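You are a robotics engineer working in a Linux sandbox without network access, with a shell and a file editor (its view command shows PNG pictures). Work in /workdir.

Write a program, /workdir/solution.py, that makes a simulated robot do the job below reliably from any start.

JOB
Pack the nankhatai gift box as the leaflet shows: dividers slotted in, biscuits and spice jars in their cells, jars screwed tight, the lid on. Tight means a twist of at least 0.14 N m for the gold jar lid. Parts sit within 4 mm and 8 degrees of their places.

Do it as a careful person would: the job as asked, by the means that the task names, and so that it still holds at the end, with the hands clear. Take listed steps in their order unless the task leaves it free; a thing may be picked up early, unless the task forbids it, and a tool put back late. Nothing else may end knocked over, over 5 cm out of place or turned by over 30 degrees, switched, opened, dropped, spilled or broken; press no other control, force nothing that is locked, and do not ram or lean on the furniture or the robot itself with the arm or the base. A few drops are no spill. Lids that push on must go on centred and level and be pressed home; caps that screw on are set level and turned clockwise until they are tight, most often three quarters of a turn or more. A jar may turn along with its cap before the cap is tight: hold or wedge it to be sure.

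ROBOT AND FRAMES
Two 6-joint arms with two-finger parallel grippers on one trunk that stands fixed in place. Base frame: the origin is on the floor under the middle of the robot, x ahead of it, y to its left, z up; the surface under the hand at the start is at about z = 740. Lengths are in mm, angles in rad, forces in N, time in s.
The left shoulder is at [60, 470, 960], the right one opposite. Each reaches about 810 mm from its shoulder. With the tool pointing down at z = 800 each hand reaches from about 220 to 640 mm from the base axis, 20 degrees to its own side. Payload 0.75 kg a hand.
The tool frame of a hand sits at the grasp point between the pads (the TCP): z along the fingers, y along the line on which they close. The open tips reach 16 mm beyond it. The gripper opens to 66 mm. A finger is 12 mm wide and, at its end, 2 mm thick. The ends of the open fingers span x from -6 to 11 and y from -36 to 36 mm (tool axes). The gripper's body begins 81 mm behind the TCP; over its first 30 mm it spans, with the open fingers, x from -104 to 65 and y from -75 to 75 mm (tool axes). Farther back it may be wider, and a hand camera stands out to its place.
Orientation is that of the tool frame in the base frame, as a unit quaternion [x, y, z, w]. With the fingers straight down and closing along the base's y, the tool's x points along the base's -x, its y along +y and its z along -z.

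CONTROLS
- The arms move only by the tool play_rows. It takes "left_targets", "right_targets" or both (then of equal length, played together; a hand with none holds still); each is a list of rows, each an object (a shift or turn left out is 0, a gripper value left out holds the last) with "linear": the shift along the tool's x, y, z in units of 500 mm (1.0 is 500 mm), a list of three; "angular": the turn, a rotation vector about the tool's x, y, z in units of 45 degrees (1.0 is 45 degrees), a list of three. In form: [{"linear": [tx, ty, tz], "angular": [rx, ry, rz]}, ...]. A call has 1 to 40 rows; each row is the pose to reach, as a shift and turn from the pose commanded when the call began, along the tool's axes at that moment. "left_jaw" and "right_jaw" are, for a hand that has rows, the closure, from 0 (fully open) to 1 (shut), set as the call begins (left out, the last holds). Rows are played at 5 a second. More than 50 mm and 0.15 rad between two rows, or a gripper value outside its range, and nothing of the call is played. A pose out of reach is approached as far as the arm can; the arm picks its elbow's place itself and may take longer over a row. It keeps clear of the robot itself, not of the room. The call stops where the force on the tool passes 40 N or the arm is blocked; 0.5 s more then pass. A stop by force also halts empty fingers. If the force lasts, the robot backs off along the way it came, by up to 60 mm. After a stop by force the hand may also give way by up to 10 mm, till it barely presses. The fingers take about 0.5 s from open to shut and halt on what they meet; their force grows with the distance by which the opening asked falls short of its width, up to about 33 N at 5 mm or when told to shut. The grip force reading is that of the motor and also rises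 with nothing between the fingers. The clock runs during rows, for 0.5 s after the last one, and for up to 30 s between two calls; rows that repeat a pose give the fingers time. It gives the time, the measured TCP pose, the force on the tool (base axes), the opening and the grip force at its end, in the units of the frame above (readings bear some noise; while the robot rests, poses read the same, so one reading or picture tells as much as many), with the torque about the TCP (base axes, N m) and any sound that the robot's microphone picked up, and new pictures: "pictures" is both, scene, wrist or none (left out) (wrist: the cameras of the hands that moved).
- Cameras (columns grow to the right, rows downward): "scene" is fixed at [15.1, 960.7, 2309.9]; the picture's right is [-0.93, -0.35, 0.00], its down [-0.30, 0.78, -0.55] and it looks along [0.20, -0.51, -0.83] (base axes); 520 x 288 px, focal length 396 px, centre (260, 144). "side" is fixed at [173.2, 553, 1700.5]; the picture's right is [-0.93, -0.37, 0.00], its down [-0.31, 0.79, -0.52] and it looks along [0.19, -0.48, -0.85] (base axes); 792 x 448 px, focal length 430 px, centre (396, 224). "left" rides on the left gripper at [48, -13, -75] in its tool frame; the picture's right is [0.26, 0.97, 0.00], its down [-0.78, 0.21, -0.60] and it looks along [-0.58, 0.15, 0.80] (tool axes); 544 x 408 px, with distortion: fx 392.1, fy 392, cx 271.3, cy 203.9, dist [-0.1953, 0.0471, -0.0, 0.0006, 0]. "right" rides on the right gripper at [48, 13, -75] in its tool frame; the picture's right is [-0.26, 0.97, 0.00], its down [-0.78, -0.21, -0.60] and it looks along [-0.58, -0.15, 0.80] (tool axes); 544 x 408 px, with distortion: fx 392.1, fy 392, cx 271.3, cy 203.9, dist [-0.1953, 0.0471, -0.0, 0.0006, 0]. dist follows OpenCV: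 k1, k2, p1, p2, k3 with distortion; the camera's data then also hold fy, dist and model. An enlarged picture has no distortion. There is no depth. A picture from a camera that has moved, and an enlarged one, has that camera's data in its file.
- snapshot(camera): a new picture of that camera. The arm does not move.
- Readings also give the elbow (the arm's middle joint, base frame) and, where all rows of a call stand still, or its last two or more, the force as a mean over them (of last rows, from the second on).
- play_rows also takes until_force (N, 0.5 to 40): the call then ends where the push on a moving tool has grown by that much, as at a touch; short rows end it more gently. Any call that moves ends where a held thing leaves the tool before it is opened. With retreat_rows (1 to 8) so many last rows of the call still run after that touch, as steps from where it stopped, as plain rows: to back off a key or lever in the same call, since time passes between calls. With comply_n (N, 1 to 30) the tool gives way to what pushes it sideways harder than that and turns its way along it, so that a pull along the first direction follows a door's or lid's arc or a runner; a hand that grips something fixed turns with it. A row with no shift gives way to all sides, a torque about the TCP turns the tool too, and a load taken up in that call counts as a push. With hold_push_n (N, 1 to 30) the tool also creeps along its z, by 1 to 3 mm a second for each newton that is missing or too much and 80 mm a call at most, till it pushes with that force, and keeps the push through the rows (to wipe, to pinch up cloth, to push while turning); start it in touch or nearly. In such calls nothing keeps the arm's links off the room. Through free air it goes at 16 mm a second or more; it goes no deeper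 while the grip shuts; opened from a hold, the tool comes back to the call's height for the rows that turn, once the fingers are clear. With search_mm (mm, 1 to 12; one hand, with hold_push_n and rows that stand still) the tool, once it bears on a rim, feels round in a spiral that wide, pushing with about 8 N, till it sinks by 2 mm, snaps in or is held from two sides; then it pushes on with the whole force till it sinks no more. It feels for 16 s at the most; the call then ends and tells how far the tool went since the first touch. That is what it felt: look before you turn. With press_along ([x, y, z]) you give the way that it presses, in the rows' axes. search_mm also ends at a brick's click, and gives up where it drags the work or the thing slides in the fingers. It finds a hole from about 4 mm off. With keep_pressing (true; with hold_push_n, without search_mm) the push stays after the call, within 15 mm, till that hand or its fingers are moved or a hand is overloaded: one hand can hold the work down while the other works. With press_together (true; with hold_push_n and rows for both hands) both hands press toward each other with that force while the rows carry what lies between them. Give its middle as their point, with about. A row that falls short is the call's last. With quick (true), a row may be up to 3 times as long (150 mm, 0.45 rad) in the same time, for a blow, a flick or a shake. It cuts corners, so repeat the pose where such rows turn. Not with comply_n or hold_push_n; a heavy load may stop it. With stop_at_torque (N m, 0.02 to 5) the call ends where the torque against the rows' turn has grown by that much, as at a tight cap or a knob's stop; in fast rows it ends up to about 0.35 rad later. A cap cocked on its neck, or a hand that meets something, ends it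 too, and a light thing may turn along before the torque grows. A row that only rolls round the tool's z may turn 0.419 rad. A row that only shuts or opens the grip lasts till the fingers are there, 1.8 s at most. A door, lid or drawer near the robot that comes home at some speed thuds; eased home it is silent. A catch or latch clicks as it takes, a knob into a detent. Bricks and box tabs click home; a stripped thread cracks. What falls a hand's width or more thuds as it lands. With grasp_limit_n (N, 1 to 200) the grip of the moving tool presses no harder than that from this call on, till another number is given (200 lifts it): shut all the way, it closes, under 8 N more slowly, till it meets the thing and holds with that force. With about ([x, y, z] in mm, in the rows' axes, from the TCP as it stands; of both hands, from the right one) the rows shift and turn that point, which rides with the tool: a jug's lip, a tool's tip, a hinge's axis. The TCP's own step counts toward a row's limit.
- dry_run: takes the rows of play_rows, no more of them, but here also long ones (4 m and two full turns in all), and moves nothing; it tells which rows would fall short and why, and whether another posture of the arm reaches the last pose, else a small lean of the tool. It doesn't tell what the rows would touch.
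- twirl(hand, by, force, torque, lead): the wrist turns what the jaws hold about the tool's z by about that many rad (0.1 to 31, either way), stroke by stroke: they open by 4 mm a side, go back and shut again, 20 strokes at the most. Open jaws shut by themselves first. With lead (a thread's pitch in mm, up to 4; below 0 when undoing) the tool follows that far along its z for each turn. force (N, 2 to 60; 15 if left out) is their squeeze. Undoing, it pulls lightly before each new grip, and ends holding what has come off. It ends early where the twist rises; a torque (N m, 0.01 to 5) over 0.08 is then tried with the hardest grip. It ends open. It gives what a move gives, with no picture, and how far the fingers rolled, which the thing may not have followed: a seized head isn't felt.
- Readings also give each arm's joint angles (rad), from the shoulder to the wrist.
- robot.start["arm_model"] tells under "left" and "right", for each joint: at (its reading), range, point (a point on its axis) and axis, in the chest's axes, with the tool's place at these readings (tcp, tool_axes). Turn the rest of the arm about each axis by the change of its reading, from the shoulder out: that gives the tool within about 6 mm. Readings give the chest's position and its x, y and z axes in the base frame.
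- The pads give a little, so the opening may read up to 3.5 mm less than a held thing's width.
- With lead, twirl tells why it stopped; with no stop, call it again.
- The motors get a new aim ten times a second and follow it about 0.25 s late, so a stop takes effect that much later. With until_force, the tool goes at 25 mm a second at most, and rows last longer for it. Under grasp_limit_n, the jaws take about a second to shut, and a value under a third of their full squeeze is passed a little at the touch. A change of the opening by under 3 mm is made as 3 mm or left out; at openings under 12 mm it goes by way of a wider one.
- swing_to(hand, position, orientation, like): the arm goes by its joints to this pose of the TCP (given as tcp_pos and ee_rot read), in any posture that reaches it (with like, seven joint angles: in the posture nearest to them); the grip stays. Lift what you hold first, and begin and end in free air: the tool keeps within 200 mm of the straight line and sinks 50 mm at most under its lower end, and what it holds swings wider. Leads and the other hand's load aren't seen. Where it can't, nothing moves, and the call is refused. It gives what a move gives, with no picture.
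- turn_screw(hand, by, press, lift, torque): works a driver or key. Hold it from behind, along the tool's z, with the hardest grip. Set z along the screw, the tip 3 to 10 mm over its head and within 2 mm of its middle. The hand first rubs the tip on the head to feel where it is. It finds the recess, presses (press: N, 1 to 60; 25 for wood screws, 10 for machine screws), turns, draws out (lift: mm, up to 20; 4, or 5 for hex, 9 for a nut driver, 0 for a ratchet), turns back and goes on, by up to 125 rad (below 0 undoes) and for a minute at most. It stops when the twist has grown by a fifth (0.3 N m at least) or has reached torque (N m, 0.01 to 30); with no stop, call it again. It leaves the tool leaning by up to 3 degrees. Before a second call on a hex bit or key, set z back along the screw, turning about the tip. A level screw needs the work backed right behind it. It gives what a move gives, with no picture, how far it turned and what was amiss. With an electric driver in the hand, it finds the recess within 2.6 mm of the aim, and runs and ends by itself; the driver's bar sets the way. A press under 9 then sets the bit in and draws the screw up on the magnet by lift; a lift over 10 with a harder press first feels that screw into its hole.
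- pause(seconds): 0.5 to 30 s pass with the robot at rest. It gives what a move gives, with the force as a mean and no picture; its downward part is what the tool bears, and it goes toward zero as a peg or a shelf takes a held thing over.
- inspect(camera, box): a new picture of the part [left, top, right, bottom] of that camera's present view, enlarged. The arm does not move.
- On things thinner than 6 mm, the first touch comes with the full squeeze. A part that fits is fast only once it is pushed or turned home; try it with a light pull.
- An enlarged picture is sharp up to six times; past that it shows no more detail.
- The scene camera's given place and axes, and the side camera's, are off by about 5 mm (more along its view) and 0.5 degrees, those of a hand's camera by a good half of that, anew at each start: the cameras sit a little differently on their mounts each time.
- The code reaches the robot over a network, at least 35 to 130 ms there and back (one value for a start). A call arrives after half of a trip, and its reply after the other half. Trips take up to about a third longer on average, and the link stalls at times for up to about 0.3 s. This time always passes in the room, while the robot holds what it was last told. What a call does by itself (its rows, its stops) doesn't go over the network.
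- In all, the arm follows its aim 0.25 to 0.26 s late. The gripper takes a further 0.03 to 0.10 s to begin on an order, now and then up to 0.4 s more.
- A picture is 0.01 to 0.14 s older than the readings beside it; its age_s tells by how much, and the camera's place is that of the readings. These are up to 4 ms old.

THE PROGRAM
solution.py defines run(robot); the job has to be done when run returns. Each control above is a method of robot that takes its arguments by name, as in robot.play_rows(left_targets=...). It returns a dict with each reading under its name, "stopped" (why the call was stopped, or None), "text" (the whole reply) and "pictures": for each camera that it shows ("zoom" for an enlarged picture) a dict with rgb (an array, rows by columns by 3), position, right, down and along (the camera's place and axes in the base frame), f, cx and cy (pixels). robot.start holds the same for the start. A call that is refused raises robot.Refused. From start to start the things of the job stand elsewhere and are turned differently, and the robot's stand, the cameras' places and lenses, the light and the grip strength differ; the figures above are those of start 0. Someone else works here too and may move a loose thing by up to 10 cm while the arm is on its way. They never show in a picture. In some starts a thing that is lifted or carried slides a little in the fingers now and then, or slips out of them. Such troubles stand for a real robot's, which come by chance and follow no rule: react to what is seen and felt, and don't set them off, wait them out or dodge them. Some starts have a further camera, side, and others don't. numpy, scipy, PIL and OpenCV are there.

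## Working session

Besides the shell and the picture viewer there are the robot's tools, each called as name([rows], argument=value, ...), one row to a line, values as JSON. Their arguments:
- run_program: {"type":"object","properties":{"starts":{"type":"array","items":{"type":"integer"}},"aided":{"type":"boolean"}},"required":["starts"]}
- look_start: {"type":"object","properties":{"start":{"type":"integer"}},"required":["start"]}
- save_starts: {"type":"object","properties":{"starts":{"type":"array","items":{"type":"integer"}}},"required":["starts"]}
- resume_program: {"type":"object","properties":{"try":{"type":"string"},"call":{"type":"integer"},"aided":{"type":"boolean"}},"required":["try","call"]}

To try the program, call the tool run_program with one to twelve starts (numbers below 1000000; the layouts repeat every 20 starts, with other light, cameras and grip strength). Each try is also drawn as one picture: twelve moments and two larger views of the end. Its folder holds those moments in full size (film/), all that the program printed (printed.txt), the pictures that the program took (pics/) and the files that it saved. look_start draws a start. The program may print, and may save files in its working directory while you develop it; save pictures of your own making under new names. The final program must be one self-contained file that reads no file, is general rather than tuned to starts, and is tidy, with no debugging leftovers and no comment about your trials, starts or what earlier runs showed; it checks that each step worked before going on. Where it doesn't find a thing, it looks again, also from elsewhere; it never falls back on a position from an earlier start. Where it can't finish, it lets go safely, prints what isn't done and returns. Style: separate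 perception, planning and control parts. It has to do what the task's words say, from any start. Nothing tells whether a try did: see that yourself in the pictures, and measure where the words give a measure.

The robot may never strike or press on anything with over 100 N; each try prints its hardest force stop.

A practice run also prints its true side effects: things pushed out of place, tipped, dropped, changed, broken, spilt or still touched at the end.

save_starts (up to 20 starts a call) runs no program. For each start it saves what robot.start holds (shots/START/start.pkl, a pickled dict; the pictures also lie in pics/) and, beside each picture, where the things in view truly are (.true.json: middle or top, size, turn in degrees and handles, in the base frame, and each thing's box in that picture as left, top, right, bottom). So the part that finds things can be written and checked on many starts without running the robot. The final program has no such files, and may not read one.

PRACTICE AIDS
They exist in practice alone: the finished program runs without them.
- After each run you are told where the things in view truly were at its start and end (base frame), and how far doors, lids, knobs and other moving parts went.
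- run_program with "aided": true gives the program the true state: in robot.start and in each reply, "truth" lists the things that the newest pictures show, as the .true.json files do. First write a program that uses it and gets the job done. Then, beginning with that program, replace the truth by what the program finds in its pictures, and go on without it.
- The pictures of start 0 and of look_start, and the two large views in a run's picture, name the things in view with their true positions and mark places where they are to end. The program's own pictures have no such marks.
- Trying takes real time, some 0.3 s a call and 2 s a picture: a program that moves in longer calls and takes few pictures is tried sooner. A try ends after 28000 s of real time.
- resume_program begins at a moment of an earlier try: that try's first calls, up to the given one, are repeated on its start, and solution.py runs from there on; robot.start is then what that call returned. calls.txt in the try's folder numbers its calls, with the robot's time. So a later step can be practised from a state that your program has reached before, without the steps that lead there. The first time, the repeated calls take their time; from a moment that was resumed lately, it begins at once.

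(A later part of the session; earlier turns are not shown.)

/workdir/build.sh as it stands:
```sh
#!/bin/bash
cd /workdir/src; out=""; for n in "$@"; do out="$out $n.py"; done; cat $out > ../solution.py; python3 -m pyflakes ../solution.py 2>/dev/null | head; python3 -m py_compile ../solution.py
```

```bash
cd /workdir; ls; wc -l src/*; cat b.sh; cat sub.py
```

```text
__pycache__
b.sh
build.sh
cases.pkl
crop.py
crops.py
e1.py
e10.py
e11.py
e2.py
e3.py
e4.py
e5.py
err.pkl
fit1.pkl
fit2.pkl
kin.py
kin_test.py
lg.sh
lib0.py
lib1.py
lib2.py
lib3.py
lib4.py
mont.py
pics
run.txt
runs
shots
show.py
show_truth.py
show_truth2.py
solution.py
src
src_031
start0
sub.py
t1.py
t10.py
t11.py
t12.py
t13.py
t14.py
t15.py
t2.py
t20.py
t21.py
t22.py
t23.py
t24.py
t25.py
t26.py
t27.py
t28.py
t29.py
t3.py
t30.py
t31.py
t32.py
t33.py
t34.py
t35.py
t36.py
t37.py
t38.py
t4.py
t40.py
t41.py
t42.py
t43.py
t44.py
t45.py
t46.py
t47.py
t48.py
t49.py
t5.py
t50.py
t51.py
t6.py
t7.py
t8.py
t9.py
truth_all.pkl
v
views.py
vis0.py
x1.sh
x2.sh
    167 src/a_geom.py
    216 src/b_vision.py
    280 src/c_parts.py
    168 src/d_find.py
     91 src/dev.py
     75 src/e_calib.py
    203 src/f_scene.py
    335 src/g_plan.py
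    146 src/h_arm.py
    409 src/i_job.py
      0 src/old
   2090 total
#!/bin/bash
# ./b.sh [run call]: development build;  ./b.sh final
cd /workdir
if [ "$1" = final ]; then ./build.sh a_geom b_vision c_parts d_find e_calib f_scene g_plan h_arm i_job; exit; fi
./build.sh a_geom b_vision c_parts d_find e_calib f_scene g_plan h_arm i_job dev
[ -n "$1" ] && sed -i "s/^RESUME=None/RESUME=('$1',$2)/" solution.py
exit 0
import os; os.chdir('/workdir')
def sub(f,a,b,n=1):
    f='src/'+[x for x in os.listdir('src') if x.startswith(f) and x.endswith('.py')][0]
    s=open(f).read(); assert s.count(a)>=1,(f,a); assert n==0 or s.count(a)==1,('many',f,a); open(f,'w').write(s.replace(a,b))
def between(f,a,b,new):
    f='src/'+[x for x in os.listdir('src') if x.startswith(f) and x.endswith('.py')][0]
    s=open(f).read(); i=s.index(a); j=s.index(b,i) if b else len(s); open(f,'w').write(s[:i]+new+s[j:])wc: src/old: Is a directory
```

```bash
cd /workdir; cat src/a_geom.py src/b_vision.py
```

```text
"""Packs the nankhatai gift box in the order of its leaflet.

The hands calibrate themselves on the box, find the parts with their cameras,
and look at every part before, while and after they carry it.
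Lengths are in mm; a pose is a 4 x 4 matrix in the base frame.
"""
import itertools
from dataclasses import dataclass

import cv2
import numpy as np
from scipy import ndimage, sparse
from scipy.optimize import least_squares
from scipy.spatial import ConvexHull
from scipy.spatial.transform import Rotation

# =============================================================================
# Geometry
# =============================================================================

DEG = np.pi / 180
EX, EY, EZ = np.eye(3)


def turn(rotvec):
    return Rotation.from_rotvec(rotvec).as_matrix()


def rotvec(matrix):
    return Rotation.from_matrix(matrix[:3, :3]).as_rotvec()


def about(axis):
    """The function that gives the rotations about this axis for one angle or many."""
    cross = np.cross(np.eye(3), axis)
    square = cross @ cross

    def rotation(angle):
        angle = np.asarray(angle, float)[..., None, None]
        return np.eye(3) + np.sin(angle) * cross + (1 - np.cos(angle)) * square
    return rotation


rot_x, rot_y, rot_z = map(about, np.eye(3))


def pose(position=(0, 0, 0), rotation=np.eye(3)):
    out = np.zeros(np.broadcast_shapes(np.shape(position)[:-1], rotation.shape[:-2]) + (4, 4))
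    out[..., :3, :3], out[..., :3, 3], out[..., 3, 3] = rotation, position, 1
    return out


def flat_pose(x, y, z, yaw=0.0):
    return pose(np.stack(np.broadcast_arrays(x, y, z), -1), rot_z(yaw))


def inverse(a):
    return pose(-a[:3, :3].T @ a[:3, 3], a[:3, :3].T)


def apply(a, points):
    return np.asarray(points, float) @ a[:3, :3].T + a[:3, 3]


def apply_each(poses, points):
    return points @ np.swapaxes(poses[..., :3, :3], -1, -2) + poses[..., None, :3, 3]


def shifted(a, shift):
    return pose(a[..., :3, 3] + shift, a[..., :3, :3])


def nudged(a, step):
    """The pose shifted by step[:3] and turned about its own origin by step[3:] (base axes)."""
    return pose(a[:3, 3] + step[:3], turn(step[3:]) @ a[:3, :3])


def difference(a, b):
    """The step that nudges b to a."""
    return np.r_[a[:3, 3] - b[:3, 3], rotvec(a[:3, :3] @ b[:3, :3].T)]


def is_slight(step, shift, angle):
    return norm(step[:3]) < shift and norm(step[3:]) < angle


def yaw_of(a):
    return np.arctan2(a[..., 1, 0] - a[..., 0, 1], a[..., 0, 0] + a[..., 1, 1])


def tilt_of(a):
    return np.arccos(np.minimum(1.0, abs(a[..., 2, 2])))


def facing_like(a, b):
    """The pose, or the same turned half round, whichever has its x axis nearer to that of b."""
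    return a if a[:3, 0] @ b[:3, 0] >= 0 else a @ flat_pose(0, 0, 0, np.pi)


def wrapped(angle, period=2 * np.pi):
    return (angle + period / 2) % period - period / 2


def norm(v):
    return np.linalg.norm(v, axis=-1)


def unit(v):
    return v / np.maximum(norm(v), 1e-9)[..., None]


def grid(*axes):
    """Every combination of these values, one in each row."""
    return np.stack(np.meshgrid(*axes, indexing="ij"), -1).reshape(-1, len(axes)).astype(float)


def aligning(a, b):
    """The least rotation that takes the direction a to the direction b."""
    axis = np.cross(a, b)
    return turn(unit(axis) * np.arctan2(norm(axis), a @ b))


def orthonormal(matrix):
    u, _, v = np.linalg.svd(matrix)
    return u @ v


TOOL_DOWN = rot_y(np.pi)


class Kinematics:
    """Closed-form kinematics with the lengths of robot.start["arm_model"]; both arms' angles count the same way."""

    def __init__(self, start, side):
        model = start["arm_model"][side]
        joints = np.any(model["axis"], 1)
        points = np.array(model["point"])[joints] + start["chest position"]
        sense = np.sign(model["axis"][0][2]) ** np.array([1, 0, 0, 1, 0, 1])
        self.limits = np.sort(np.array(model["range"])[joints] * sense[:, None], 1)
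        self.shoulder = points[1]
        upper = points[2] - points[1]
        self.upper = norm(upper)
        self.crank = np.arctan2(norm(upper[:2]) * np.sign(upper[:2] @ (points[4] - points[1])[:2]),
                                upper[2]) - model["at"][1]
        self.fore = norm(points[4] - points[2])
        self.hand = norm(np.add(model["tcp"], start["chest position"]) - points[4])

    def forward(self, joints):
        q = np.moveaxis(joints, -1, 0)
        swing = rot_z(q[0])
        fore = swing @ rot_y(q[1] + q[2])
        tool = fore @ rot_z(q[3]) @ rot_y(q[4]) @ rot_z(q[5])
        upper = swing @ rot_y(q[1] + self.crank)
        return pose(self.shoulder + self.upper * upper[..., 2] + self.fore * fore[..., 2]
                    + self.hand * tool[..., 2], tool)

    def inverse(self, tool, least_bend=0.0):
        """Joint angles with the elbow up and the wrist bent down; past its reach the arm falls short."""
        wrist = tool[..., :3, 3] - self.hand * tool[..., :3, 2] - self.shoulder
        heading = np.arctan2(wrist[..., 1], wrist[..., 0])
        bend = np.arccos(np.clip((norm(wrist) ** 2 - self.upper ** 2 - self.fore ** 2)
                                 / (2 * self.upper * self.fore), -1, np.cos(least_bend)))
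        upper = (np.arctan2(norm(wrist[..., :2]), wrist[..., 2])
                 - np.arctan2(self.fore * np.sin(bend), self.upper + self.fore * np.cos(bend)))
        m = rot_y(-upper - bend) @ rot_z(-heading) @ tool[..., :3, :3]
        return np.stack([heading, upper - self.crank, bend + self.crank, np.arctan2(m[..., 1, 2], m[..., 0, 2]),
                         np.arccos(np.clip(m[..., 2, 2], -1, 1)), np.arctan2(m[..., 2, 1], -m[..., 2, 0])], -1)


# =============================================================================
# Perception: pictures and the fitting of outlines to them
# =============================================================================

def tones(rgb):
    """Redness, yellowness and brightness as logarithms: their steps don't depend on the light."""
    log = np.log(np.asarray(rgb, np.float32) + 4)
    return np.stack([log[..., 0] - log[..., 1], log[..., 1] - log[..., 2], log.mean(-1)], -1)


def sample(image, pixels):
    grid = pixels.reshape(len(pixels), -1, 2).astype(np.float32)
    out = cv2.remap(image, grid, None, cv2.INTER_LINEAR, borderMode=cv2.BORDER_REPLICATE)
    return out.reshape(pixels.shape[:-1] + image.shape[2:])


class Picture:
    """A picture with the true pose of its camera and a mask of what the fingers hide."""

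    def __init__(self, shot, camera, cast=np.zeros(3, np.float32)):
        self.camera = camera
        self.rgb = shot["rgb"].astype(np.float32)
        self.tones = tones(cv2.GaussianBlur(self.rgb, (0, 0), 0.7)) - cast
        self.size = np.array(self.rgb.shape[1::-1])
        self.focal = np.array([shot["f"], shot.get("fy", shot["f"])])
        self.centre = np.array([shot["cx"], shot["cy"]]) - 0.5
        self.dist = np.array(shot.get("dist", np.zeros(5)))
        self.hidden = np.zeros(self.rgb.shape[:2], np.uint8)

    def project(self, points):
        local = (np.asarray(points, float) - self.camera[:3, 3]) @ self.camera[:3, :3]
        flat = local[..., :2] / np.maximum(local[..., 2:], 1.0)
        x, y = flat[..., 0], flat[..., 1]
        k1, k2, p1, p2, k3 = self.dist
        r2 = np.minimum(x * x + y * y, 1.5)
        gain = 1 + r2 * (k1 + r2 * (k2 + r2 * k3))
        bent = np.stack([x * gain + 2 * p1 * x * y + p2 * (r2 + 2 * x * x),
                         y * gain + 2 * p2 * x * y + p1 * (r2 + 2 * y * y)], -1)
        return bent * self.focal + self.centre

    def shows(self, pixels, margin=3):
        inside = np.all((pixels > margin) & (pixels < self.size - 1 - margin), -1)
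        index = np.clip(pixels, 0, self.size - 1).astype(int)
        return inside & (self.hidden[index[..., 1], index[..., 0]] == 0)

    def hide(self, points, margin=3):
        """Masks the convex body with these corners."""
        hull = cv2.convexHull(np.clip(self.project(points), -4000, 4000).astype(np.int32))
        cv2.fillConvexPoly(self.hidden, hull, 1)
        cv2.polylines(self.hidden, [hull], True, 1, 2 * margin)


ANY = np.zeros(3)
ROUGHNESS = 0.45
RADIAL = np.array([rot_z(angle)[:, 0] for angle in np.arange(48) * np.pi / 24])


class Outline:
    """Points on a part's visible edges, in its own frame.

    Each has the edge's direction, the way across it and the step in tones that is
    expected that way (zero where any step will do).
    """

    def __init__(self, spacing=6.0):
        self.rows, self.spacing = [], np.clip(spacing, 2.0, 6.0)

    def add(self, points, along, across, step):
        self.rows.append(np.stack(np.broadcast_arrays(points, along, across, step), 1).astype(float))

    def line(self, a, b, across, step, spacing=None, along=None):
        count = max(2, int(round(norm(b - a) / (spacing or self.spacing))))
        points = a + np.outer((np.arange(count) + 0.5) / count, b - a)
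        self.add(points, unit(b - a if along is None else along), across, step)

    def ring(self, radius, height, step, keep=slice(None)):
        """A level circle; keep picks some of its points."""
        self.add(radius * RADIAL[keep] + height * EZ, np.cross(EZ, RADIAL[keep]), RADIAL[keep], step)

    def contour(self, eye, core, first, second, rounding):
        """What stands out against the background of a rounded edge between two square faces."""
        core, first, second = np.broadcast_arrays(core, first, second)
        along = np.cross(first, second)
        normal = unit(np.cross(along, core - eye))
        a, b = (normal * first).sum(1), (normal * second).sum(1)
        keep = a * b > 0
        normal = (normal * np.sign(a)[:, None])[keep]
        self.add(core[keep] + rounding * normal, along[keep], normal, ANY)

    def include(self, outline, at, eye):
        """Adds the outline of another part that has this pose in this one's frame."""
        self.add(*outline(apply(inverse(at), eye)).arrays(at))

    def arrays(self, part_pose):
        rows = np.concatenate(self.rows)
        rotation = part_pose[:3, :3].T
        return apply(part_pose, rows[:, 0]), rows[:, 1] @ rotation, rows[:, 2] @ rotation, rows[:, 3]


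@dataclass
class Block:
    """A cuboid, with rounded upright edges, that stands for a thing in checks of sight and clearance."""
    pose: np.ndarray
    half: np.ndarray
    rounding: float = 0.0

    def cuts(self, eye, points):
        """Which lines of sight from the eye to the points pass through the block."""
        local = inverse(self.pose)
        start = apply(local, eye)
        way = apply(local, points) - start
        way = np.where(abs(way) < 1e-6, 1e-6, way)
        a, b = (-self.half - start) / way, (self.half - start) / way
        enter, leave = np.minimum(a, b).max(1), np.maximum(a, b).min(1)
        return (enter < leave) & (leave > 0) & (enter < 1 - 1.0 / norm(way))

    def aside(self, points):
        """How far the points lie beside the block, whatever their height; below 0 within it."""
        flat = abs((points - self.pose[:3, 3]) @ self.pose[:3, :2]) - self.half[:2] + self.rounding
        return norm(np.maximum(flat, 0)) + np.minimum(flat.max(-1), 0) - self.rounding

    def distance(self, points):
        side, above = self.aside(points), abs((points - self.pose[:3, 3]) @ self.pose[:3, 2]) - self.half[2]
        return np.hypot(np.maximum(side, 0), np.maximum(above, 0)) + np.minimum(np.maximum(side, above), 0)

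    def faces(self, spacing):
        """Points all over its top and its bottom."""
        xs, ys = (np.linspace(-half, half, int(2 * half / spacing) + 2) for half in self.half[:2])
        return apply(self.pose, grid(xs, ys, (-self.half[2], self.half[2])))


def find_edges(picture, pixels, normals, steps, reach):
    """Distance along each normal to the best edge within reach pixels, and whether there is one."""
    offsets = np.arange(-reach - 3, reach + 3.01, 0.5)
    sideways = np.stack([normals[:, 1], -normals[:, 0]], 1)
    grid = (pixels[:, None, None] + offsets[None, :, None, None] * normals[:, None, None]
            + np.array([-1, 0, 1])[None, None, :, None] * sideways[:, None, None])
    profile = sample(picture.tones, grid).mean(2)
    change = profile[:, 6:] - profile[:, :-6]
    size = (steps ** 2).sum(1)[:, None]
    strength = np.where(size > 0, (change * steps[:, None]).sum(2) / np.maximum(size, 1e-6),
                        norm(change * [3.5, 3.5, 2.5]))[:, 3:-3]
    near = offsets[6:-6]
    peak = strength >= ndimage.maximum_filter1d(strength, 5, axis=1)
    best = (np.minimum(strength, 1.2) * peak * (1 - 0.4 * (near / (reach + 1)) ** 2)).argmax(1)
    rows = np.arange(len(pixels))
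    colours = sample(picture.rgb, grid).mean(2)[rows[:, None], best[:, None] + np.arange(1, 12)]
    span = colours[:, -1] - colours[:, 0]
    mix = ((colours - colours[:, :1]) * span[:, None]).sum(2) / ((span ** 2).sum(1)[:, None] + 1e-6)
    distance = near[best] + 2.75 - 0.5 * np.clip(mix, 0, 1).sum(1)
    found = (strength[rows, best] > 0.3) & picture.shows(pixels + distance[:, None] * normals, 2)
    return distance, found


@dataclass
class Fit:
    """A part's fitted pose, the information behind it and how much of its outline matched."""
    pose: np.ndarray
    information: np.ndarray
    matched: int
    seen: int

    @property
    def share(self):
        return self.matched / max(self.seen, 1)

    @property
    def merit(self):
        return self.matched * self.share

    def good(self, share, count):
        return self.share >= share and self.matched >= count


def edge_equations(picture, outline, part_pose, reach, blocks):
    """Linear equations for the nudge that lays the outline on the picture's edges.

    Their unit, and that of reach, is a pixel or the outlines' own roughness, whichever is larger.
    """
    eye = picture.camera[:3, 3]
    points, along, across, steps = outline(apply(inverse(part_pose), eye)).arrays(part_pose)
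    pixels = picture.project(points)
    seen = picture.shows(pixels)
    for block in blocks:
        seen &= ~block.cuts(eye, points)
    if not seen.any():
        return np.zeros((0, 6)), np.zeros(0), 0
    points, along, across, steps, pixels = (a[seen] for a in (points, along, across, steps, pixels))
    slope = (picture.project(points[:, None] + 0.1 * np.eye(3)) - pixels[:, None]) * 10
    tangent = unit(np.einsum("ni,nij->nj", along, slope))
    normals = np.stack([-tangent[:, 1], tangent[:, 0]], 1)
    normals *= np.where(np.einsum("ni,nij,nj->n", across, slope, normals) < 0, -1, 1)[:, None]
    grain = max(1.0, ROUGHNESS * picture.focal[0] / np.median(norm(points - eye)))
    distance, found = find_edges(picture, pixels, normals, steps, round(reach * grain))
    gain = np.einsum("nij,nj->ni", slope, normals) / grain
    return np.hstack([gain, np.cross(points - part_pose[:3, 3], gain)])[found], distance[found] / grain, len(points)


def fit_outline(pictures, outline, guess, spread, reaches=(10, 6, 3, 2), blocks=(), start=None, axes=np.eye(3)):
    """Fits a part's pose to pictures. spread (mm, rad, along these axes) says how far it may be from the guess."""
    frame = np.kron(np.eye(2), axes)
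    prior = frame / np.square(spread) @ frame.T
    current = guess if start is None else start
    for reach in reaches:
        parts = [edge_equations(p, outline, current, reach, blocks) for p in pictures]
        gain, distance = np.vstack([p[0] for p in parts]), np.concatenate([p[1] for p in parts])
        off, step = difference(current, guess), np.zeros(6)
        for scale in np.geomspace(reach, max(0.5, reach / 6), 6):
            weight = 1 / (1 + ((distance - gain @ step) / scale) ** 2) / max(1.0, scale ** 2)
            information = (gain.T * weight) @ gain
            step = np.linalg.solve(information + prior, (gain.T * weight) @ distance - prior @ off)
        current = nudged(current, step)
    matched = int((abs(distance - gain @ step) < 1.2).sum())
    return Fit(current, information, matched, sum(p[2] for p in parts))
```

```bash
cd /workdir; cat src/c_parts.py src/d_find.py
```

```text
# =============================================================================
# Perception: the shapes of the parts (each part's origin is the middle of its foot)
# =============================================================================

TABLE = 740.0
BOX_FOOT = np.array([106.0, 98.5])      # half sizes; x is the box's long way
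BOX_OUTER = np.array([100.5, 93.0])
BOX_INNER = np.array([92.5, 85.0])
BOX_FLOOR, BOX_RIM = 6.3, 27.0
GROOVE_AT = np.array([31.25, 28.75])
GROOVE_HALF = 1.65

GOLD, WOOD, WHITE, RED = np.array([[0.13, 0.69, 0], [0.24, 0.37, 0], [0, 0.09, 0], [1.3, -0.1, 0]])
DARKER = np.array([0, 0, -0.35])


def walls():
    """For each side of a rectangle: its axis, its outward normal and its direction."""
    return [(axis, sign * np.eye(3)[axis], np.eye(3)[1 - axis]) for axis in (0, 1) for sign in (1, -1)]


def box_outline(eye):
    out = Outline(norm(eye) / 45)
    for axis, normal, along in walls():
        inner, outer, foot, groove = BOX_INNER[axis], BOX_OUTER[axis], BOX_FOOT[axis], GROOVE_AT[1 - axis]
        side = eye @ normal

        def edge(offset, height, a, b, across, step):
            base = offset * normal + height * EZ
            out.line(base + a * along, base + b * along, across, step)

        end = BOX_INNER[1 - axis] - 3
        for a, b in ((-end, -groove - 5), (5 - groove, groove - 5), (groove + 5, end)):
            edge(inner, BOX_FLOOR if side < inner else BOX_RIM, a, b, -normal, WHITE - GOLD)
            if side < inner - 25:
                edge(inner, BOX_RIM, a, b, -normal - EZ, DARKER)
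        end = BOX_OUTER[1 - axis] - 2
        covered = (outer - side) * (BOX_RIM - BOX_FLOOR) / max(eye[2] - BOX_RIM, 1.0)
        if side > outer:
            edge(outer, BOX_FLOOR, -end, end, normal, RED - GOLD)
        elif covered < foot - outer - 2:
            edge(outer, BOX_RIM, -end, end, normal, RED - GOLD)
        elif covered > foot - outer + 1:
            edge(outer, BOX_RIM, -end, end, normal, WOOD - GOLD)
        if side > outer + 25:
            edge(outer, BOX_RIM, -end, end, normal - EZ, DARKER)
        if side < inner - 25:
            for at, lip in itertools.product((-groove, groove), (-1, 1)):
                base = inner * normal + (at + lip * GROOVE_HALF) * along
                out.line(base + (BOX_FLOOR + 2) * EZ, base + (BOX_RIM - 4) * EZ, -lip * along, DARKER, 2.5)
    return out


DIVIDER_HALF, DIVIDER_TOP = 1.25, 21.0


def divider_outline(eye, length, notch_at, notches_up):
    """The long edges and, where the face is seen, the ends and the notches' lips (sought lengthwise)."""
    out = Outline(norm(eye) / 45)
    side, end = np.copysign(1, eye[1]) * EY, length / 2
    near, far, top = side * DIVIDER_HALF, -side * DIVIDER_HALF, DIVIDER_TOP * EZ
    for a, b in ((4 - end, -notch_at - 5), (5 - notch_at, notch_at - 5), (notch_at + 5, end - 4)):
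        out.line(a * EX + far + top, b * EX + far + top, EZ - side, ANY)
        out.line(a * EX + near + top, b * EX + near + top, side - EZ, DARKER)
        out.line(a * EX + near, b * EX + near, side - EZ, ANY)
    for sign in (-1, 1) if abs(eye[1]) > 0.22 * eye[2] else ():
        base = sign * end * EX + (far if sign * eye[0] > end else near)
        out.line(base + 4 * EZ, base + 17 * EZ, sign * EX, ANY, 1.5, np.cross(EX, eye))
        for lip in (-1, 1):
            base = (sign * notch_at + lip * GROOVE_HALF) * EX + near + (12 if notches_up else 4) * EZ
            out.line(base, base + 5 * EZ, -lip * EX, ANY, 1.5, np.cross(EX, eye))
    return out


JAR_HALF, JAR_SHOULDER, JAR_TOP, JAR_DISC = 23.0, 30.0, 44.0, 14.5
FILL_HALF, FILL_TOP, FILL_ROUNDING = 20.6, 28.0, 2.5


def filling_outline(eye, neck_radius, neck_heights):
    """The spice that fills a jar's body, where the neck doesn't hide it and the glass doesn't bend the view."""
    out = Outline()
    half, high = FILL_HALF - FILL_ROUNDING, FILL_TOP - FILL_ROUNDING
    for normal in RADIAL[::12]:
        along = np.cross(EZ, normal)
        top = half * normal + np.outer(np.arange(-15, 16, 3), along) + high * EZ
        passing = [norm((top + FILL_ROUNDING * normal + (eye - top) * (z - high) / (eye[2] - high))[:, :2])
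                   for z in neck_heights]
        out.contour(eye, top[np.min(passing, 0) > neck_radius + 1], normal, EZ, FILL_ROUNDING)
        if 0 < eye @ normal - half < 0.4 * (eye[2] - high):
            out.add(top + 3.7 * normal + FILL_ROUNDING * EZ, along, normal, ANY)
        if norm(eye[:2]) > 0.4 * eye[2]:
            corner = half * (normal + along) + np.outer(np.linspace(12, high - 1, 5), EZ)
            out.contour(eye, corner, normal, along, FILL_ROUNDING)
    return out


def jar_outline(eye):
    out = filling_outline(eye, JAR_DISC, [JAR_TOP - 2])
    out.ring(JAR_DISC, JAR_TOP, ANY)
    return out


CAP_RADIUS, CAP_BEVEL, CAP_TOP = 21.0, 11.1, 12.0
CAP_SET_ON, CAP_TIGHT = 37.7, 35.5      # the height of the cap's foot on its jar


def cap_outline(eye):
    out = Outline()
    near = RADIAL @ eye > CAP_RADIUS + 0.2 * eye[2]
    out.ring(CAP_RADIUS - 0.1, CAP_BEVEL, ANY, ~near)
    out.ring(CAP_RADIUS, CAP_BEVEL, DARKER, near)
    out.ring(CAP_RADIUS, 0.3, ANY, near)
    return out


def capped_jar_outline(eye, height):
    out = filling_outline(eye, CAP_RADIUS, [height, height + CAP_TOP])
    out.include(cap_outline, pose(height * EZ), eye)
    return out


CASE_RADIUS, CASE_INSIDE, CASE_FOOT, CASE_RIM, BISCUIT_TOP = 24.5, 23.4, 21.2, 20.7, 33.0
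DOME, DOME_MIDDLE = np.array([21.8, 21.8, 14.0]), 20.0 * EZ


def biscuit_outline(eye):
    """The biscuit's dome, the rim of its paper case beyond a dark gap, and the case's foot."""
    out = Outline()
    sight = (eye - DOME_MIDDLE) / DOME
    axis, near = unit(sight), 1 / norm(sight)
    first = unit(np.cross(axis, EX + 0.1 * EY))
    radial = RADIAL[:, :2] @ [first, np.cross(axis, first)]
    points = (near * axis + np.sqrt(1 - near ** 2) * radial) * DOME + DOME_MIDDLE
    at_rim = norm((points + (eye - points) * ((CASE_RIM - points[:, 2:]) / (eye[2] - points[:, 2:])))[:, :2])
    for keep, step in ((at_rim < CASE_INSIDE - 0.5, DARKER),
                       ((at_rim > CASE_INSIDE + 1.5) & (points[:, 2] > CASE_RIM), ANY)):
        out.add(points[keep], unit(np.cross(axis, radial) * DOME)[keep], unit(radial / DOME)[keep], step)
    rim = (CASE_INSIDE * RADIAL + CASE_RIM * EZ - DOME_MIDDLE) / DOME
    way = unit(sight - rim)
    nearest = np.maximum(-(rim * way).sum(1), 0)[:, None]
    out.ring(CASE_INSIDE, CASE_RIM, -DARKER, norm(rim + nearest * way) > 1.04)
    out.ring(CASE_FOOT, 0, ANY, RADIAL @ eye > CASE_FOOT + 0.35 * eye[2])
    return out


LID_HALF, LID_WINDOW = np.array([105.5, 98.0]), np.array([79.5, 72.0])
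LID_WALL, LID_TOP = 4.0, 55.0
KNOB_RADIUS, KNOB_TOP = 12.0, 76.0
REDDER = np.array([0.9, -0.1, 0])


def lid_outline(eye):
    out = Outline(norm(eye) / 60)
    for axis, normal, along in walls():
        def edge(offset, height, end, across, step):
            base = offset * normal + height * EZ
            out.line(base - end * along, base + end * along, across, step)

        outer, end = LID_HALF[axis], LID_HALF[1 - axis] - 4
        if eye @ normal > outer:
            edge(outer, 0, end, normal - EZ, -REDDER)
        else:
            edge(outer, LID_TOP, end, normal, -REDDER)
        if eye @ normal > outer + 25:
            edge(outer, LID_TOP, end, normal - EZ, DARKER)
        if eye @ normal > -LID_WINDOW[axis]:
            edge(LID_WINDOW[axis], LID_TOP, LID_WINDOW[1 - axis] - 4, normal, REDDER)
        foot = (outer - LID_WALL) * normal + np.outer(np.arange(-90, 91, 1.5 * out.spacing), along)
        at_window = foot + (eye - foot) * LID_TOP / eye[2]
        out.add(foot[np.all(abs(at_window[:, :2]) < LID_WINDOW - 2, 1)], along, normal, ANY)
    out.ring(KNOB_RADIUS - 2, KNOB_TOP, ANY, slice(0, None, 2))
    return out


FINGER = np.array([[16, -3, 9, 2], [-50, -29, 29, 28], [-70, -22, 22, 24]])   # z; back, front, thickness
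PAD, PAD_HALF = np.array([2.0, 0, 10]), 6.0     # the middle of the fingers' ends, in the tool frame


def finger_points(gap, sign, levels=FINGER[:, 0], across=2):
    """Points on one finger, a wedge that widens from its tip, in the tool frame."""
    sections = [[np.interp(-z, -FINGER[:, 0], column) for column in FINGER.T] for z in levels]
    return np.vstack([grid(np.linspace(back, front, across), sign * (gap / 2 + np.array([0, thickness])), [z])
                      for z, back, front, thickness in sections])


@dataclass(eq=False)
class Shape:
    outline: callable
    solids: list    # (half sizes, foot, top, rounding) of the blocks that it fills
    middle: float   # the height at which its colour is seen
    turns: int      # how many ways round it looks the same
    proof: float    # the share of its outline that has to match before it counts as found

    @property
    def top(self):
        return self.solids[-1][2]

    @property
    def alike(self):
        """The turns that leave it looking the same."""
        return flat_pose(0, 0, 0, np.arange(self.turns) * 2 * np.pi / self.turns)

    def is_clear(self, fit):
        return fit.good(min(self.proof, 0.55), 15)

    def blocks(self, at):
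        return [Block(at @ pose((0, 0, (foot + top) / 2)), np.r_[half, (top - foot) / 2], rounding)
                for half, foot, top, rounding in self.solids]

    def screens(self, at):
        """What of it may hide an edge from a camera; a divider is too thin and the lid has a window."""
        return [] if self.turns == 2 else self.blocks(at)


def disc(radius, foot, top):
    return (radius, radius), foot, top, radius


def divider_shape(length, notch_at, notches_up):
    return Shape(lambda eye: divider_outline(eye, length, notch_at, notches_up),
                 [((length / 2, DIVIDER_HALF), 0, DIVIDER_TOP, 0)], 14, 2, 0.62)


def capped_jar_shape(height):
    return Shape(lambda eye: capped_jar_outline(eye, height),
                 [JAR.solids[0], disc(CAP_RADIUS, height, height + CAP_TOP)], 35, 4, 0.5)


LONG, SHORT = divider_shape(192, GROOVE_AT[0], True), divider_shape(177, GROOVE_AT[1], False)
DIVIDERS = LONG, SHORT
JAR = Shape(jar_outline, [((JAR_HALF, JAR_HALF), 0, JAR_SHOULDER, 3), disc(18, JAR_SHOULDER, JAR_TOP)], 35, 4, 0.5)
CLOSED_JAR, TIGHT_JAR = capped_jar_shape(CAP_SET_ON), capped_jar_shape(CAP_TIGHT)
CAP = Shape(cap_outline, [disc(CAP_RADIUS, 0, CAP_TOP)], CAP_TOP, 24, 0.6)
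BISCUIT = Shape(biscuit_outline, [disc(CASE_RADIUS, 0, 24), disc(17, 24, BISCUIT_TOP)], 24, 24, 0.4)
LID = Shape(lid_outline, [(LID_HALF, 0, LID_TOP, 0), disc(KNOB_RADIUS, LID_TOP, KNOB_TOP)], LID_TOP, 2, 0.55)


def box_blocks(box):
    thickness = BOX_OUTER - BOX_INNER
    blocks = [Block(box @ pose(BOX_FLOOR / 2 * EZ), np.r_[BOX_FOOT, BOX_FLOOR / 2])]
    for axis, normal, along in walls():
        half = abs(normal) * thickness[axis] / 2 + along * BOX_OUTER[1 - axis] + BOX_RIM / 2 * EZ
        blocks.append(Block(box @ pose(normal * (BOX_OUTER[axis] - thickness[axis] / 2) + BOX_RIM / 2 * EZ), half))
    return blocks


@dataclass(eq=False)
class Colour:
    tones: list     # one or more looks
    spread: tuple

    def likeness(self, values):
        return np.exp(-0.5 * np.min([(((values - look) / self.spread) ** 2).sum(-1) for look in self.tones], 0))


@dataclass(eq=False)
class Kind:
    name: str
    shape: Shape
    colour: Colour


LONG_DIVIDER = Kind("long divider", LONG, Colour([(0.13, 0.65, -0.7)], (0.15, 0.3, 0.8)))
SHORT_DIVIDER = Kind("short divider", SHORT, Colour([(0, 0.05, -0.5)], (0.12, 0.13, 0.8)))
SAFFRON = Kind("saffron jar", JAR, Colour([(0.6, 0.42, -0.62)], (0.16, 0.16, 0.5)))
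PISTACHIO = Kind("pistachio jar", JAR, Colour([(-0.18, 0.56, -0.58)], (0.1, 0.2, 0.5)))
CLOVE = Kind("clove jar", JAR, Colour([(0.05, 0.04, -1.02)], (0.06, 0.09, 0.4)))
JAR_CAP = Kind("jar lid", CAP, Colour([(0.14, 0.74, -0.38), (0.06, 0.58, -0.1), (0, 0.38, 0.08)], (0.06, 0.12, 0.3)))
COCOA = Kind("cocoa biscuit", BISCUIT, Colour([(0.28, 0.22, -1.1)], (0.07, 0.1, 0.4)))
ROSE = Kind("rose biscuit", BISCUIT, Colour([(0.31, 0.02, -0.4), (0.16, 0.1, -0.1)], (0.07, 0.08, 0.35)))
CARDAMOM = Kind("cardamom biscuit", BISCUIT, Colour([(0.13, 0.47, -0.4), (0.03, 0.5, -0.15)], (0.045, 0.08, 0.3)))
BOX_LID = Kind("box lid", LID, Colour([(1.1, -0.1, -1.2)], (0.5, 0.3, 0.8)))

MAT = 8.0
TABLE_TOP = Colour([(0.15, 0.31, -0.25)], (0.06, 0.07, 0.4))
MATS = Colour([(-0.31, -0.26, -0.65)], (0.13, 0.14, 0.5)), Colour([(-0.06, -0.02, -0.88)], (0.045, 0.06, 0.3))
PAPER = Colour([(0, 0.05, -0.1)], (0.06, 0.08, 0.3))
EMPTY_CELL = Colour([(0, 0.1, -0.3)], (0.06, 0.08, 0.3))


# =============================================================================
# Perception: finding things on the table
# =============================================================================

WORK_AREA = np.array([[180.0, -680.0], [820.0, 680.0]])
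UPRIGHT = [8, 8, 1.5, 0.003, 0.003, 0.15]
LEANING = [8, 8, 5, 0.2, 0.2, 0.2]


class TopView:
    """An area seen from straight above at one height, put together from pictures."""

    def __init__(self, pictures, height, area=WORK_AREA, step=2.0):
        self.step = step
        xs, ys = (np.arange(low, high, step) for low, high in area.T)
        self.points = np.stack(np.broadcast_arrays(xs[:, None], ys[None], height), -1)
        total, weights = np.zeros(self.points.shape, np.float32), np.zeros(self.points.shape[:2], np.float32)
        for picture in pictures:
            pixels = picture.project(self.points)
            steepness = unit(picture.camera[:3, 3] - self.points)[..., 2]
            weight = (picture.shows(pixels) & (steepness > 0.45)) * steepness ** 5
            total += sample(picture.tones, pixels) * weight[..., None]
            weights += weight
        self.tones, self.seen = total / np.maximum(weights, 1e-6)[..., None], (weights > 0).astype(np.float32)

    def stencil(self, radius):
        """Offsets (x, y) of the cells of a square stencil."""
        line = np.arange(-(radius // self.step), radius // self.step + 1) * self.step
        return np.stack(np.broadcast_arrays(line[:, None], line[None]), -1)

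    def mean(self, values, mask, least=0.4):
        """The mean of the values under the mask, at each place; nan where too little is seen."""
        mask = mask.astype(np.float32) / mask.sum()
        total, seen = (cv2.filter2D(v, -1, mask, borderType=cv2.BORDER_CONSTANT)
                       for v in (values.astype(np.float32) * self.seen, self.seen))
        return np.where(seen > least, total / np.maximum(seen, least), np.nan)

    def peaks(self, scores, yaws, least, apart):
        """Poses at the local maxima of the scores (one map for each yaw), the best first."""
        scores = np.nan_to_num(scores, nan=-9)
        score = scores.max(0)
        top = ndimage.maximum_filter(score, int(2 * apart / self.step) + 1)
        cells = sorted(map(tuple, np.argwhere((score >= top) & (score > least))), key=lambda cell: -score[cell])
        return [flat_pose(*self.points[cell], yaws[scores[:, cell[0], cell[1]].argmax()]) for cell in cells]

    def patches(self, mask, least):
        """The points of each patch of the mask with at least this area, the largest first."""
        labels, count = ndimage.label(ndimage.binary_opening(mask & (self.seen > 0), iterations=2))
        sizes = np.bincount(labels.ravel())[1:] * self.step ** 2
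        return [self.points[labels == index + 1] for index in np.argsort(-sizes) if sizes[index] > least]


def area_around(point, radius):
    return point[:2] + np.array([[-radius], [radius]])


def disc_spots(view, colour):
    """Where a disc of this colour stands out."""
    like, away = colour.likeness(view.tones), norm(view.stencil(40))
    around = np.nan_to_num(view.mean(like, (away > 29) & (away < 39), 0.1))
    return view.peaks([view.mean(like, away < 18) - around], [0.0], 0.25, 30)


def bar_spots(view, colour, length):
    """Where a thin bar of this colour stands out."""
    like, offsets, yaws, scores = colour.likeness(view.tones), view.stencil(110), np.arange(0, 180, 3) * DEG, []
    for yaw in yaws:
        along, across = np.moveaxis(abs(offsets @ rot_z(yaw)[:2, :2]), -1, 0)
        bar = (along < length / 2) & (across < 3)
        around = (along < length / 2 + 12) & (across < 22) & ((across > 14) | (along > length / 2))
        scores.append(view.mean(like, bar) - view.mean(like, around))
    return view.peaks(scores, yaws, 0.15, 12)


def frame_spots(view, values, outer, inner):
    """Where a rectangular frame stands out in these values."""
    offsets, yaws, scores = view.stencil(norm(outer + 30)), np.arange(0, 180, 6) * DEG, []
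    for yaw in yaws:
        local = abs(offsets @ rot_z(yaw)[:2, :2])
        beyond, within = (local - outer).max(-1), (local - inner).max(-1)
        frame, inside, outside = (view.mean(values, mask) for mask in (
            (beyond < 0) & (within > 0), within < -18, (beyond > 15) & (beyond < 30)))
        scores.append(frame - np.maximum(inside, outside))
    return view.peaks(scores, yaws, 0.05, 40)[:3]


def best_fit(pictures, outline, guesses, spread, reaches, blocks=()):
    fits = [fit_outline(pictures, outline, guess, spread, reaches, blocks) for guess in guesses]
    merits = [fit.merit / (1 + ((fit.pose - guess)[2, 3] / 25) ** 2) for fit, guess in zip(fits, guesses)]
    return fits[int(np.argmax(merits))] if fits else None


def search_box(picture, spread, like):
    """The box, wherever the picture shows it, facing about like this pose; or None."""
    view = TopView([picture], TABLE + BOX_RIM, step=2.5)
    guesses = [spot @ flat_pose(0, 0, -BOX_RIM, quarter) for quarter in (0, np.pi / 2)
               for spot in frame_spots(view, view.tones[..., 1], BOX_OUTER, BOX_INNER)]
    guesses = [facing_like(guess, like) for guess in guesses]
    fit = best_fit([picture], box_outline, guesses, spread, (16, 12, 8, 5, 3, 2))
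    return fit if fit and fit.good(0.4, 60) else None


def floor_tones(picture, box):
    """The tones of the empty box's white floor."""
    pixels = picture.project(apply(box, grid(range(-60, 61, 10), range(-55, 56, 10), [BOX_FLOOR])))
    return sample(picture.tones, pixels[None])[0][picture.shows(pixels)]


def spots_of(kind, pictures, area=WORK_AREA):
    """Rough poses of the middles of things that may be of this kind."""
    view = TopView(pictures, TABLE + 0.75 * MAT + kind.shape.middle, area)
    if kind.shape is LID:
        return frame_spots(view, kind.colour.likeness(view.tones), LID_HALF, LID_WINDOW)
    if kind.shape in DIVIDERS:
        return bar_spots(view, kind.colour, 2 * kind.shape.solids[0][0][0])
    return disc_spots(view, kind.colour)


def clearest(pictures, point, count):
    """The pictures that show the surroundings of this point best."""
    around = point + 22 * RADIAL[::4]
    worth = [picture.shows(picture.project(around)).mean() ** 3 * unit(picture.camera[:3, 3] - point)[2]
             for picture in pictures]
    return [pictures[index] for index in np.argsort(worth)[::-1][:count] if worth[index] > 0.05]


def fit_resting(pictures, shape, spot, blocks=(), reaches=(10, 6, 3, 2)):
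    """The pose of a thing whose middle is near this spot; it stands upright or leans on something."""
    foot = pose(-shape.middle * EZ)
    if shape in DIVIDERS:
        guesses = [spot @ pose(across * EY) @ foot for across in (0, -2, 2, -4, 4, -6, 6, -9, 9, -12, 12)]
        return best_fit(pictures, shape.outline, guesses, UPRIGHT, reaches[1:], blocks)
    yaws = {4: (0, 30, 60), 2: (0, 90)}.get(shape.turns, (0,))
    leans = [0 * EX] + ([] if shape is LID else list(0.28 * RADIAL[::8]))
    guesses = [nudged(spot, np.r_[0, 0, 0, lean]) @ flat_pose(0, 0, -shape.middle, yaw * DEG)
               for yaw in yaws for lean in leans]
    fit = best_fit(pictures, shape.outline, guesses, LEANING, reaches, blocks)
    if tilt_of(fit.pose) < (1.5 if shape is LID else 4.5) * DEG:
        upright = flat_pose(*apply(fit.pose, shape.middle * EZ), yaw_of(fit.pose)) @ foot
        fit = fit_outline(pictures, shape.outline, upright, UPRIGHT, (4, 2), blocks)
    return fit


def block_around(points, height):
    """The smallest block on the table that holds these points."""
    centre, size, angle = cv2.minAreaRect(points[:, :2].astype(np.float32))
    return Block(flat_pose(*centre, TABLE + height / 2, angle * DEG), np.r_[np.add(size, 3), height] / 2)


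def find_surroundings(pictures, box):
    """The table's edges (as half planes), and blocks for the mats and the leaflet."""
    view = TopView(pictures, TABLE + 3)
    wood = np.vstack(view.patches(TABLE_TOP.likeness(view.tones) > 0.3, 6000) + [box_blocks(box)[0].faces(300)])
    edges = ConvexHull(wood[:, :2]).equations
    beyond, free = beyond_table(edges, view.points), box_blocks(box)[0].aside(view.points) > 5
    blocks = []
    for colour, height, overhang in ((MATS[0], MAT, 30), (MATS[1], MAT, 0), (PAPER, 300, -10)):
        patches = view.patches(free & (beyond < overhang) & (colour.likeness(view.tones) > 0.3), 1500)
        if patches:
            near = [patch for patch in patches if norm(patch.mean(0) - patches[0].mean(0)) < 250]
            blocks.append(block_around(np.vstack(near), height))
    return edges, blocks


def beyond_table(edges, points):
    return (points[..., :2] @ edges[:, :2].T + edges[:, 2]).max(-1)
```

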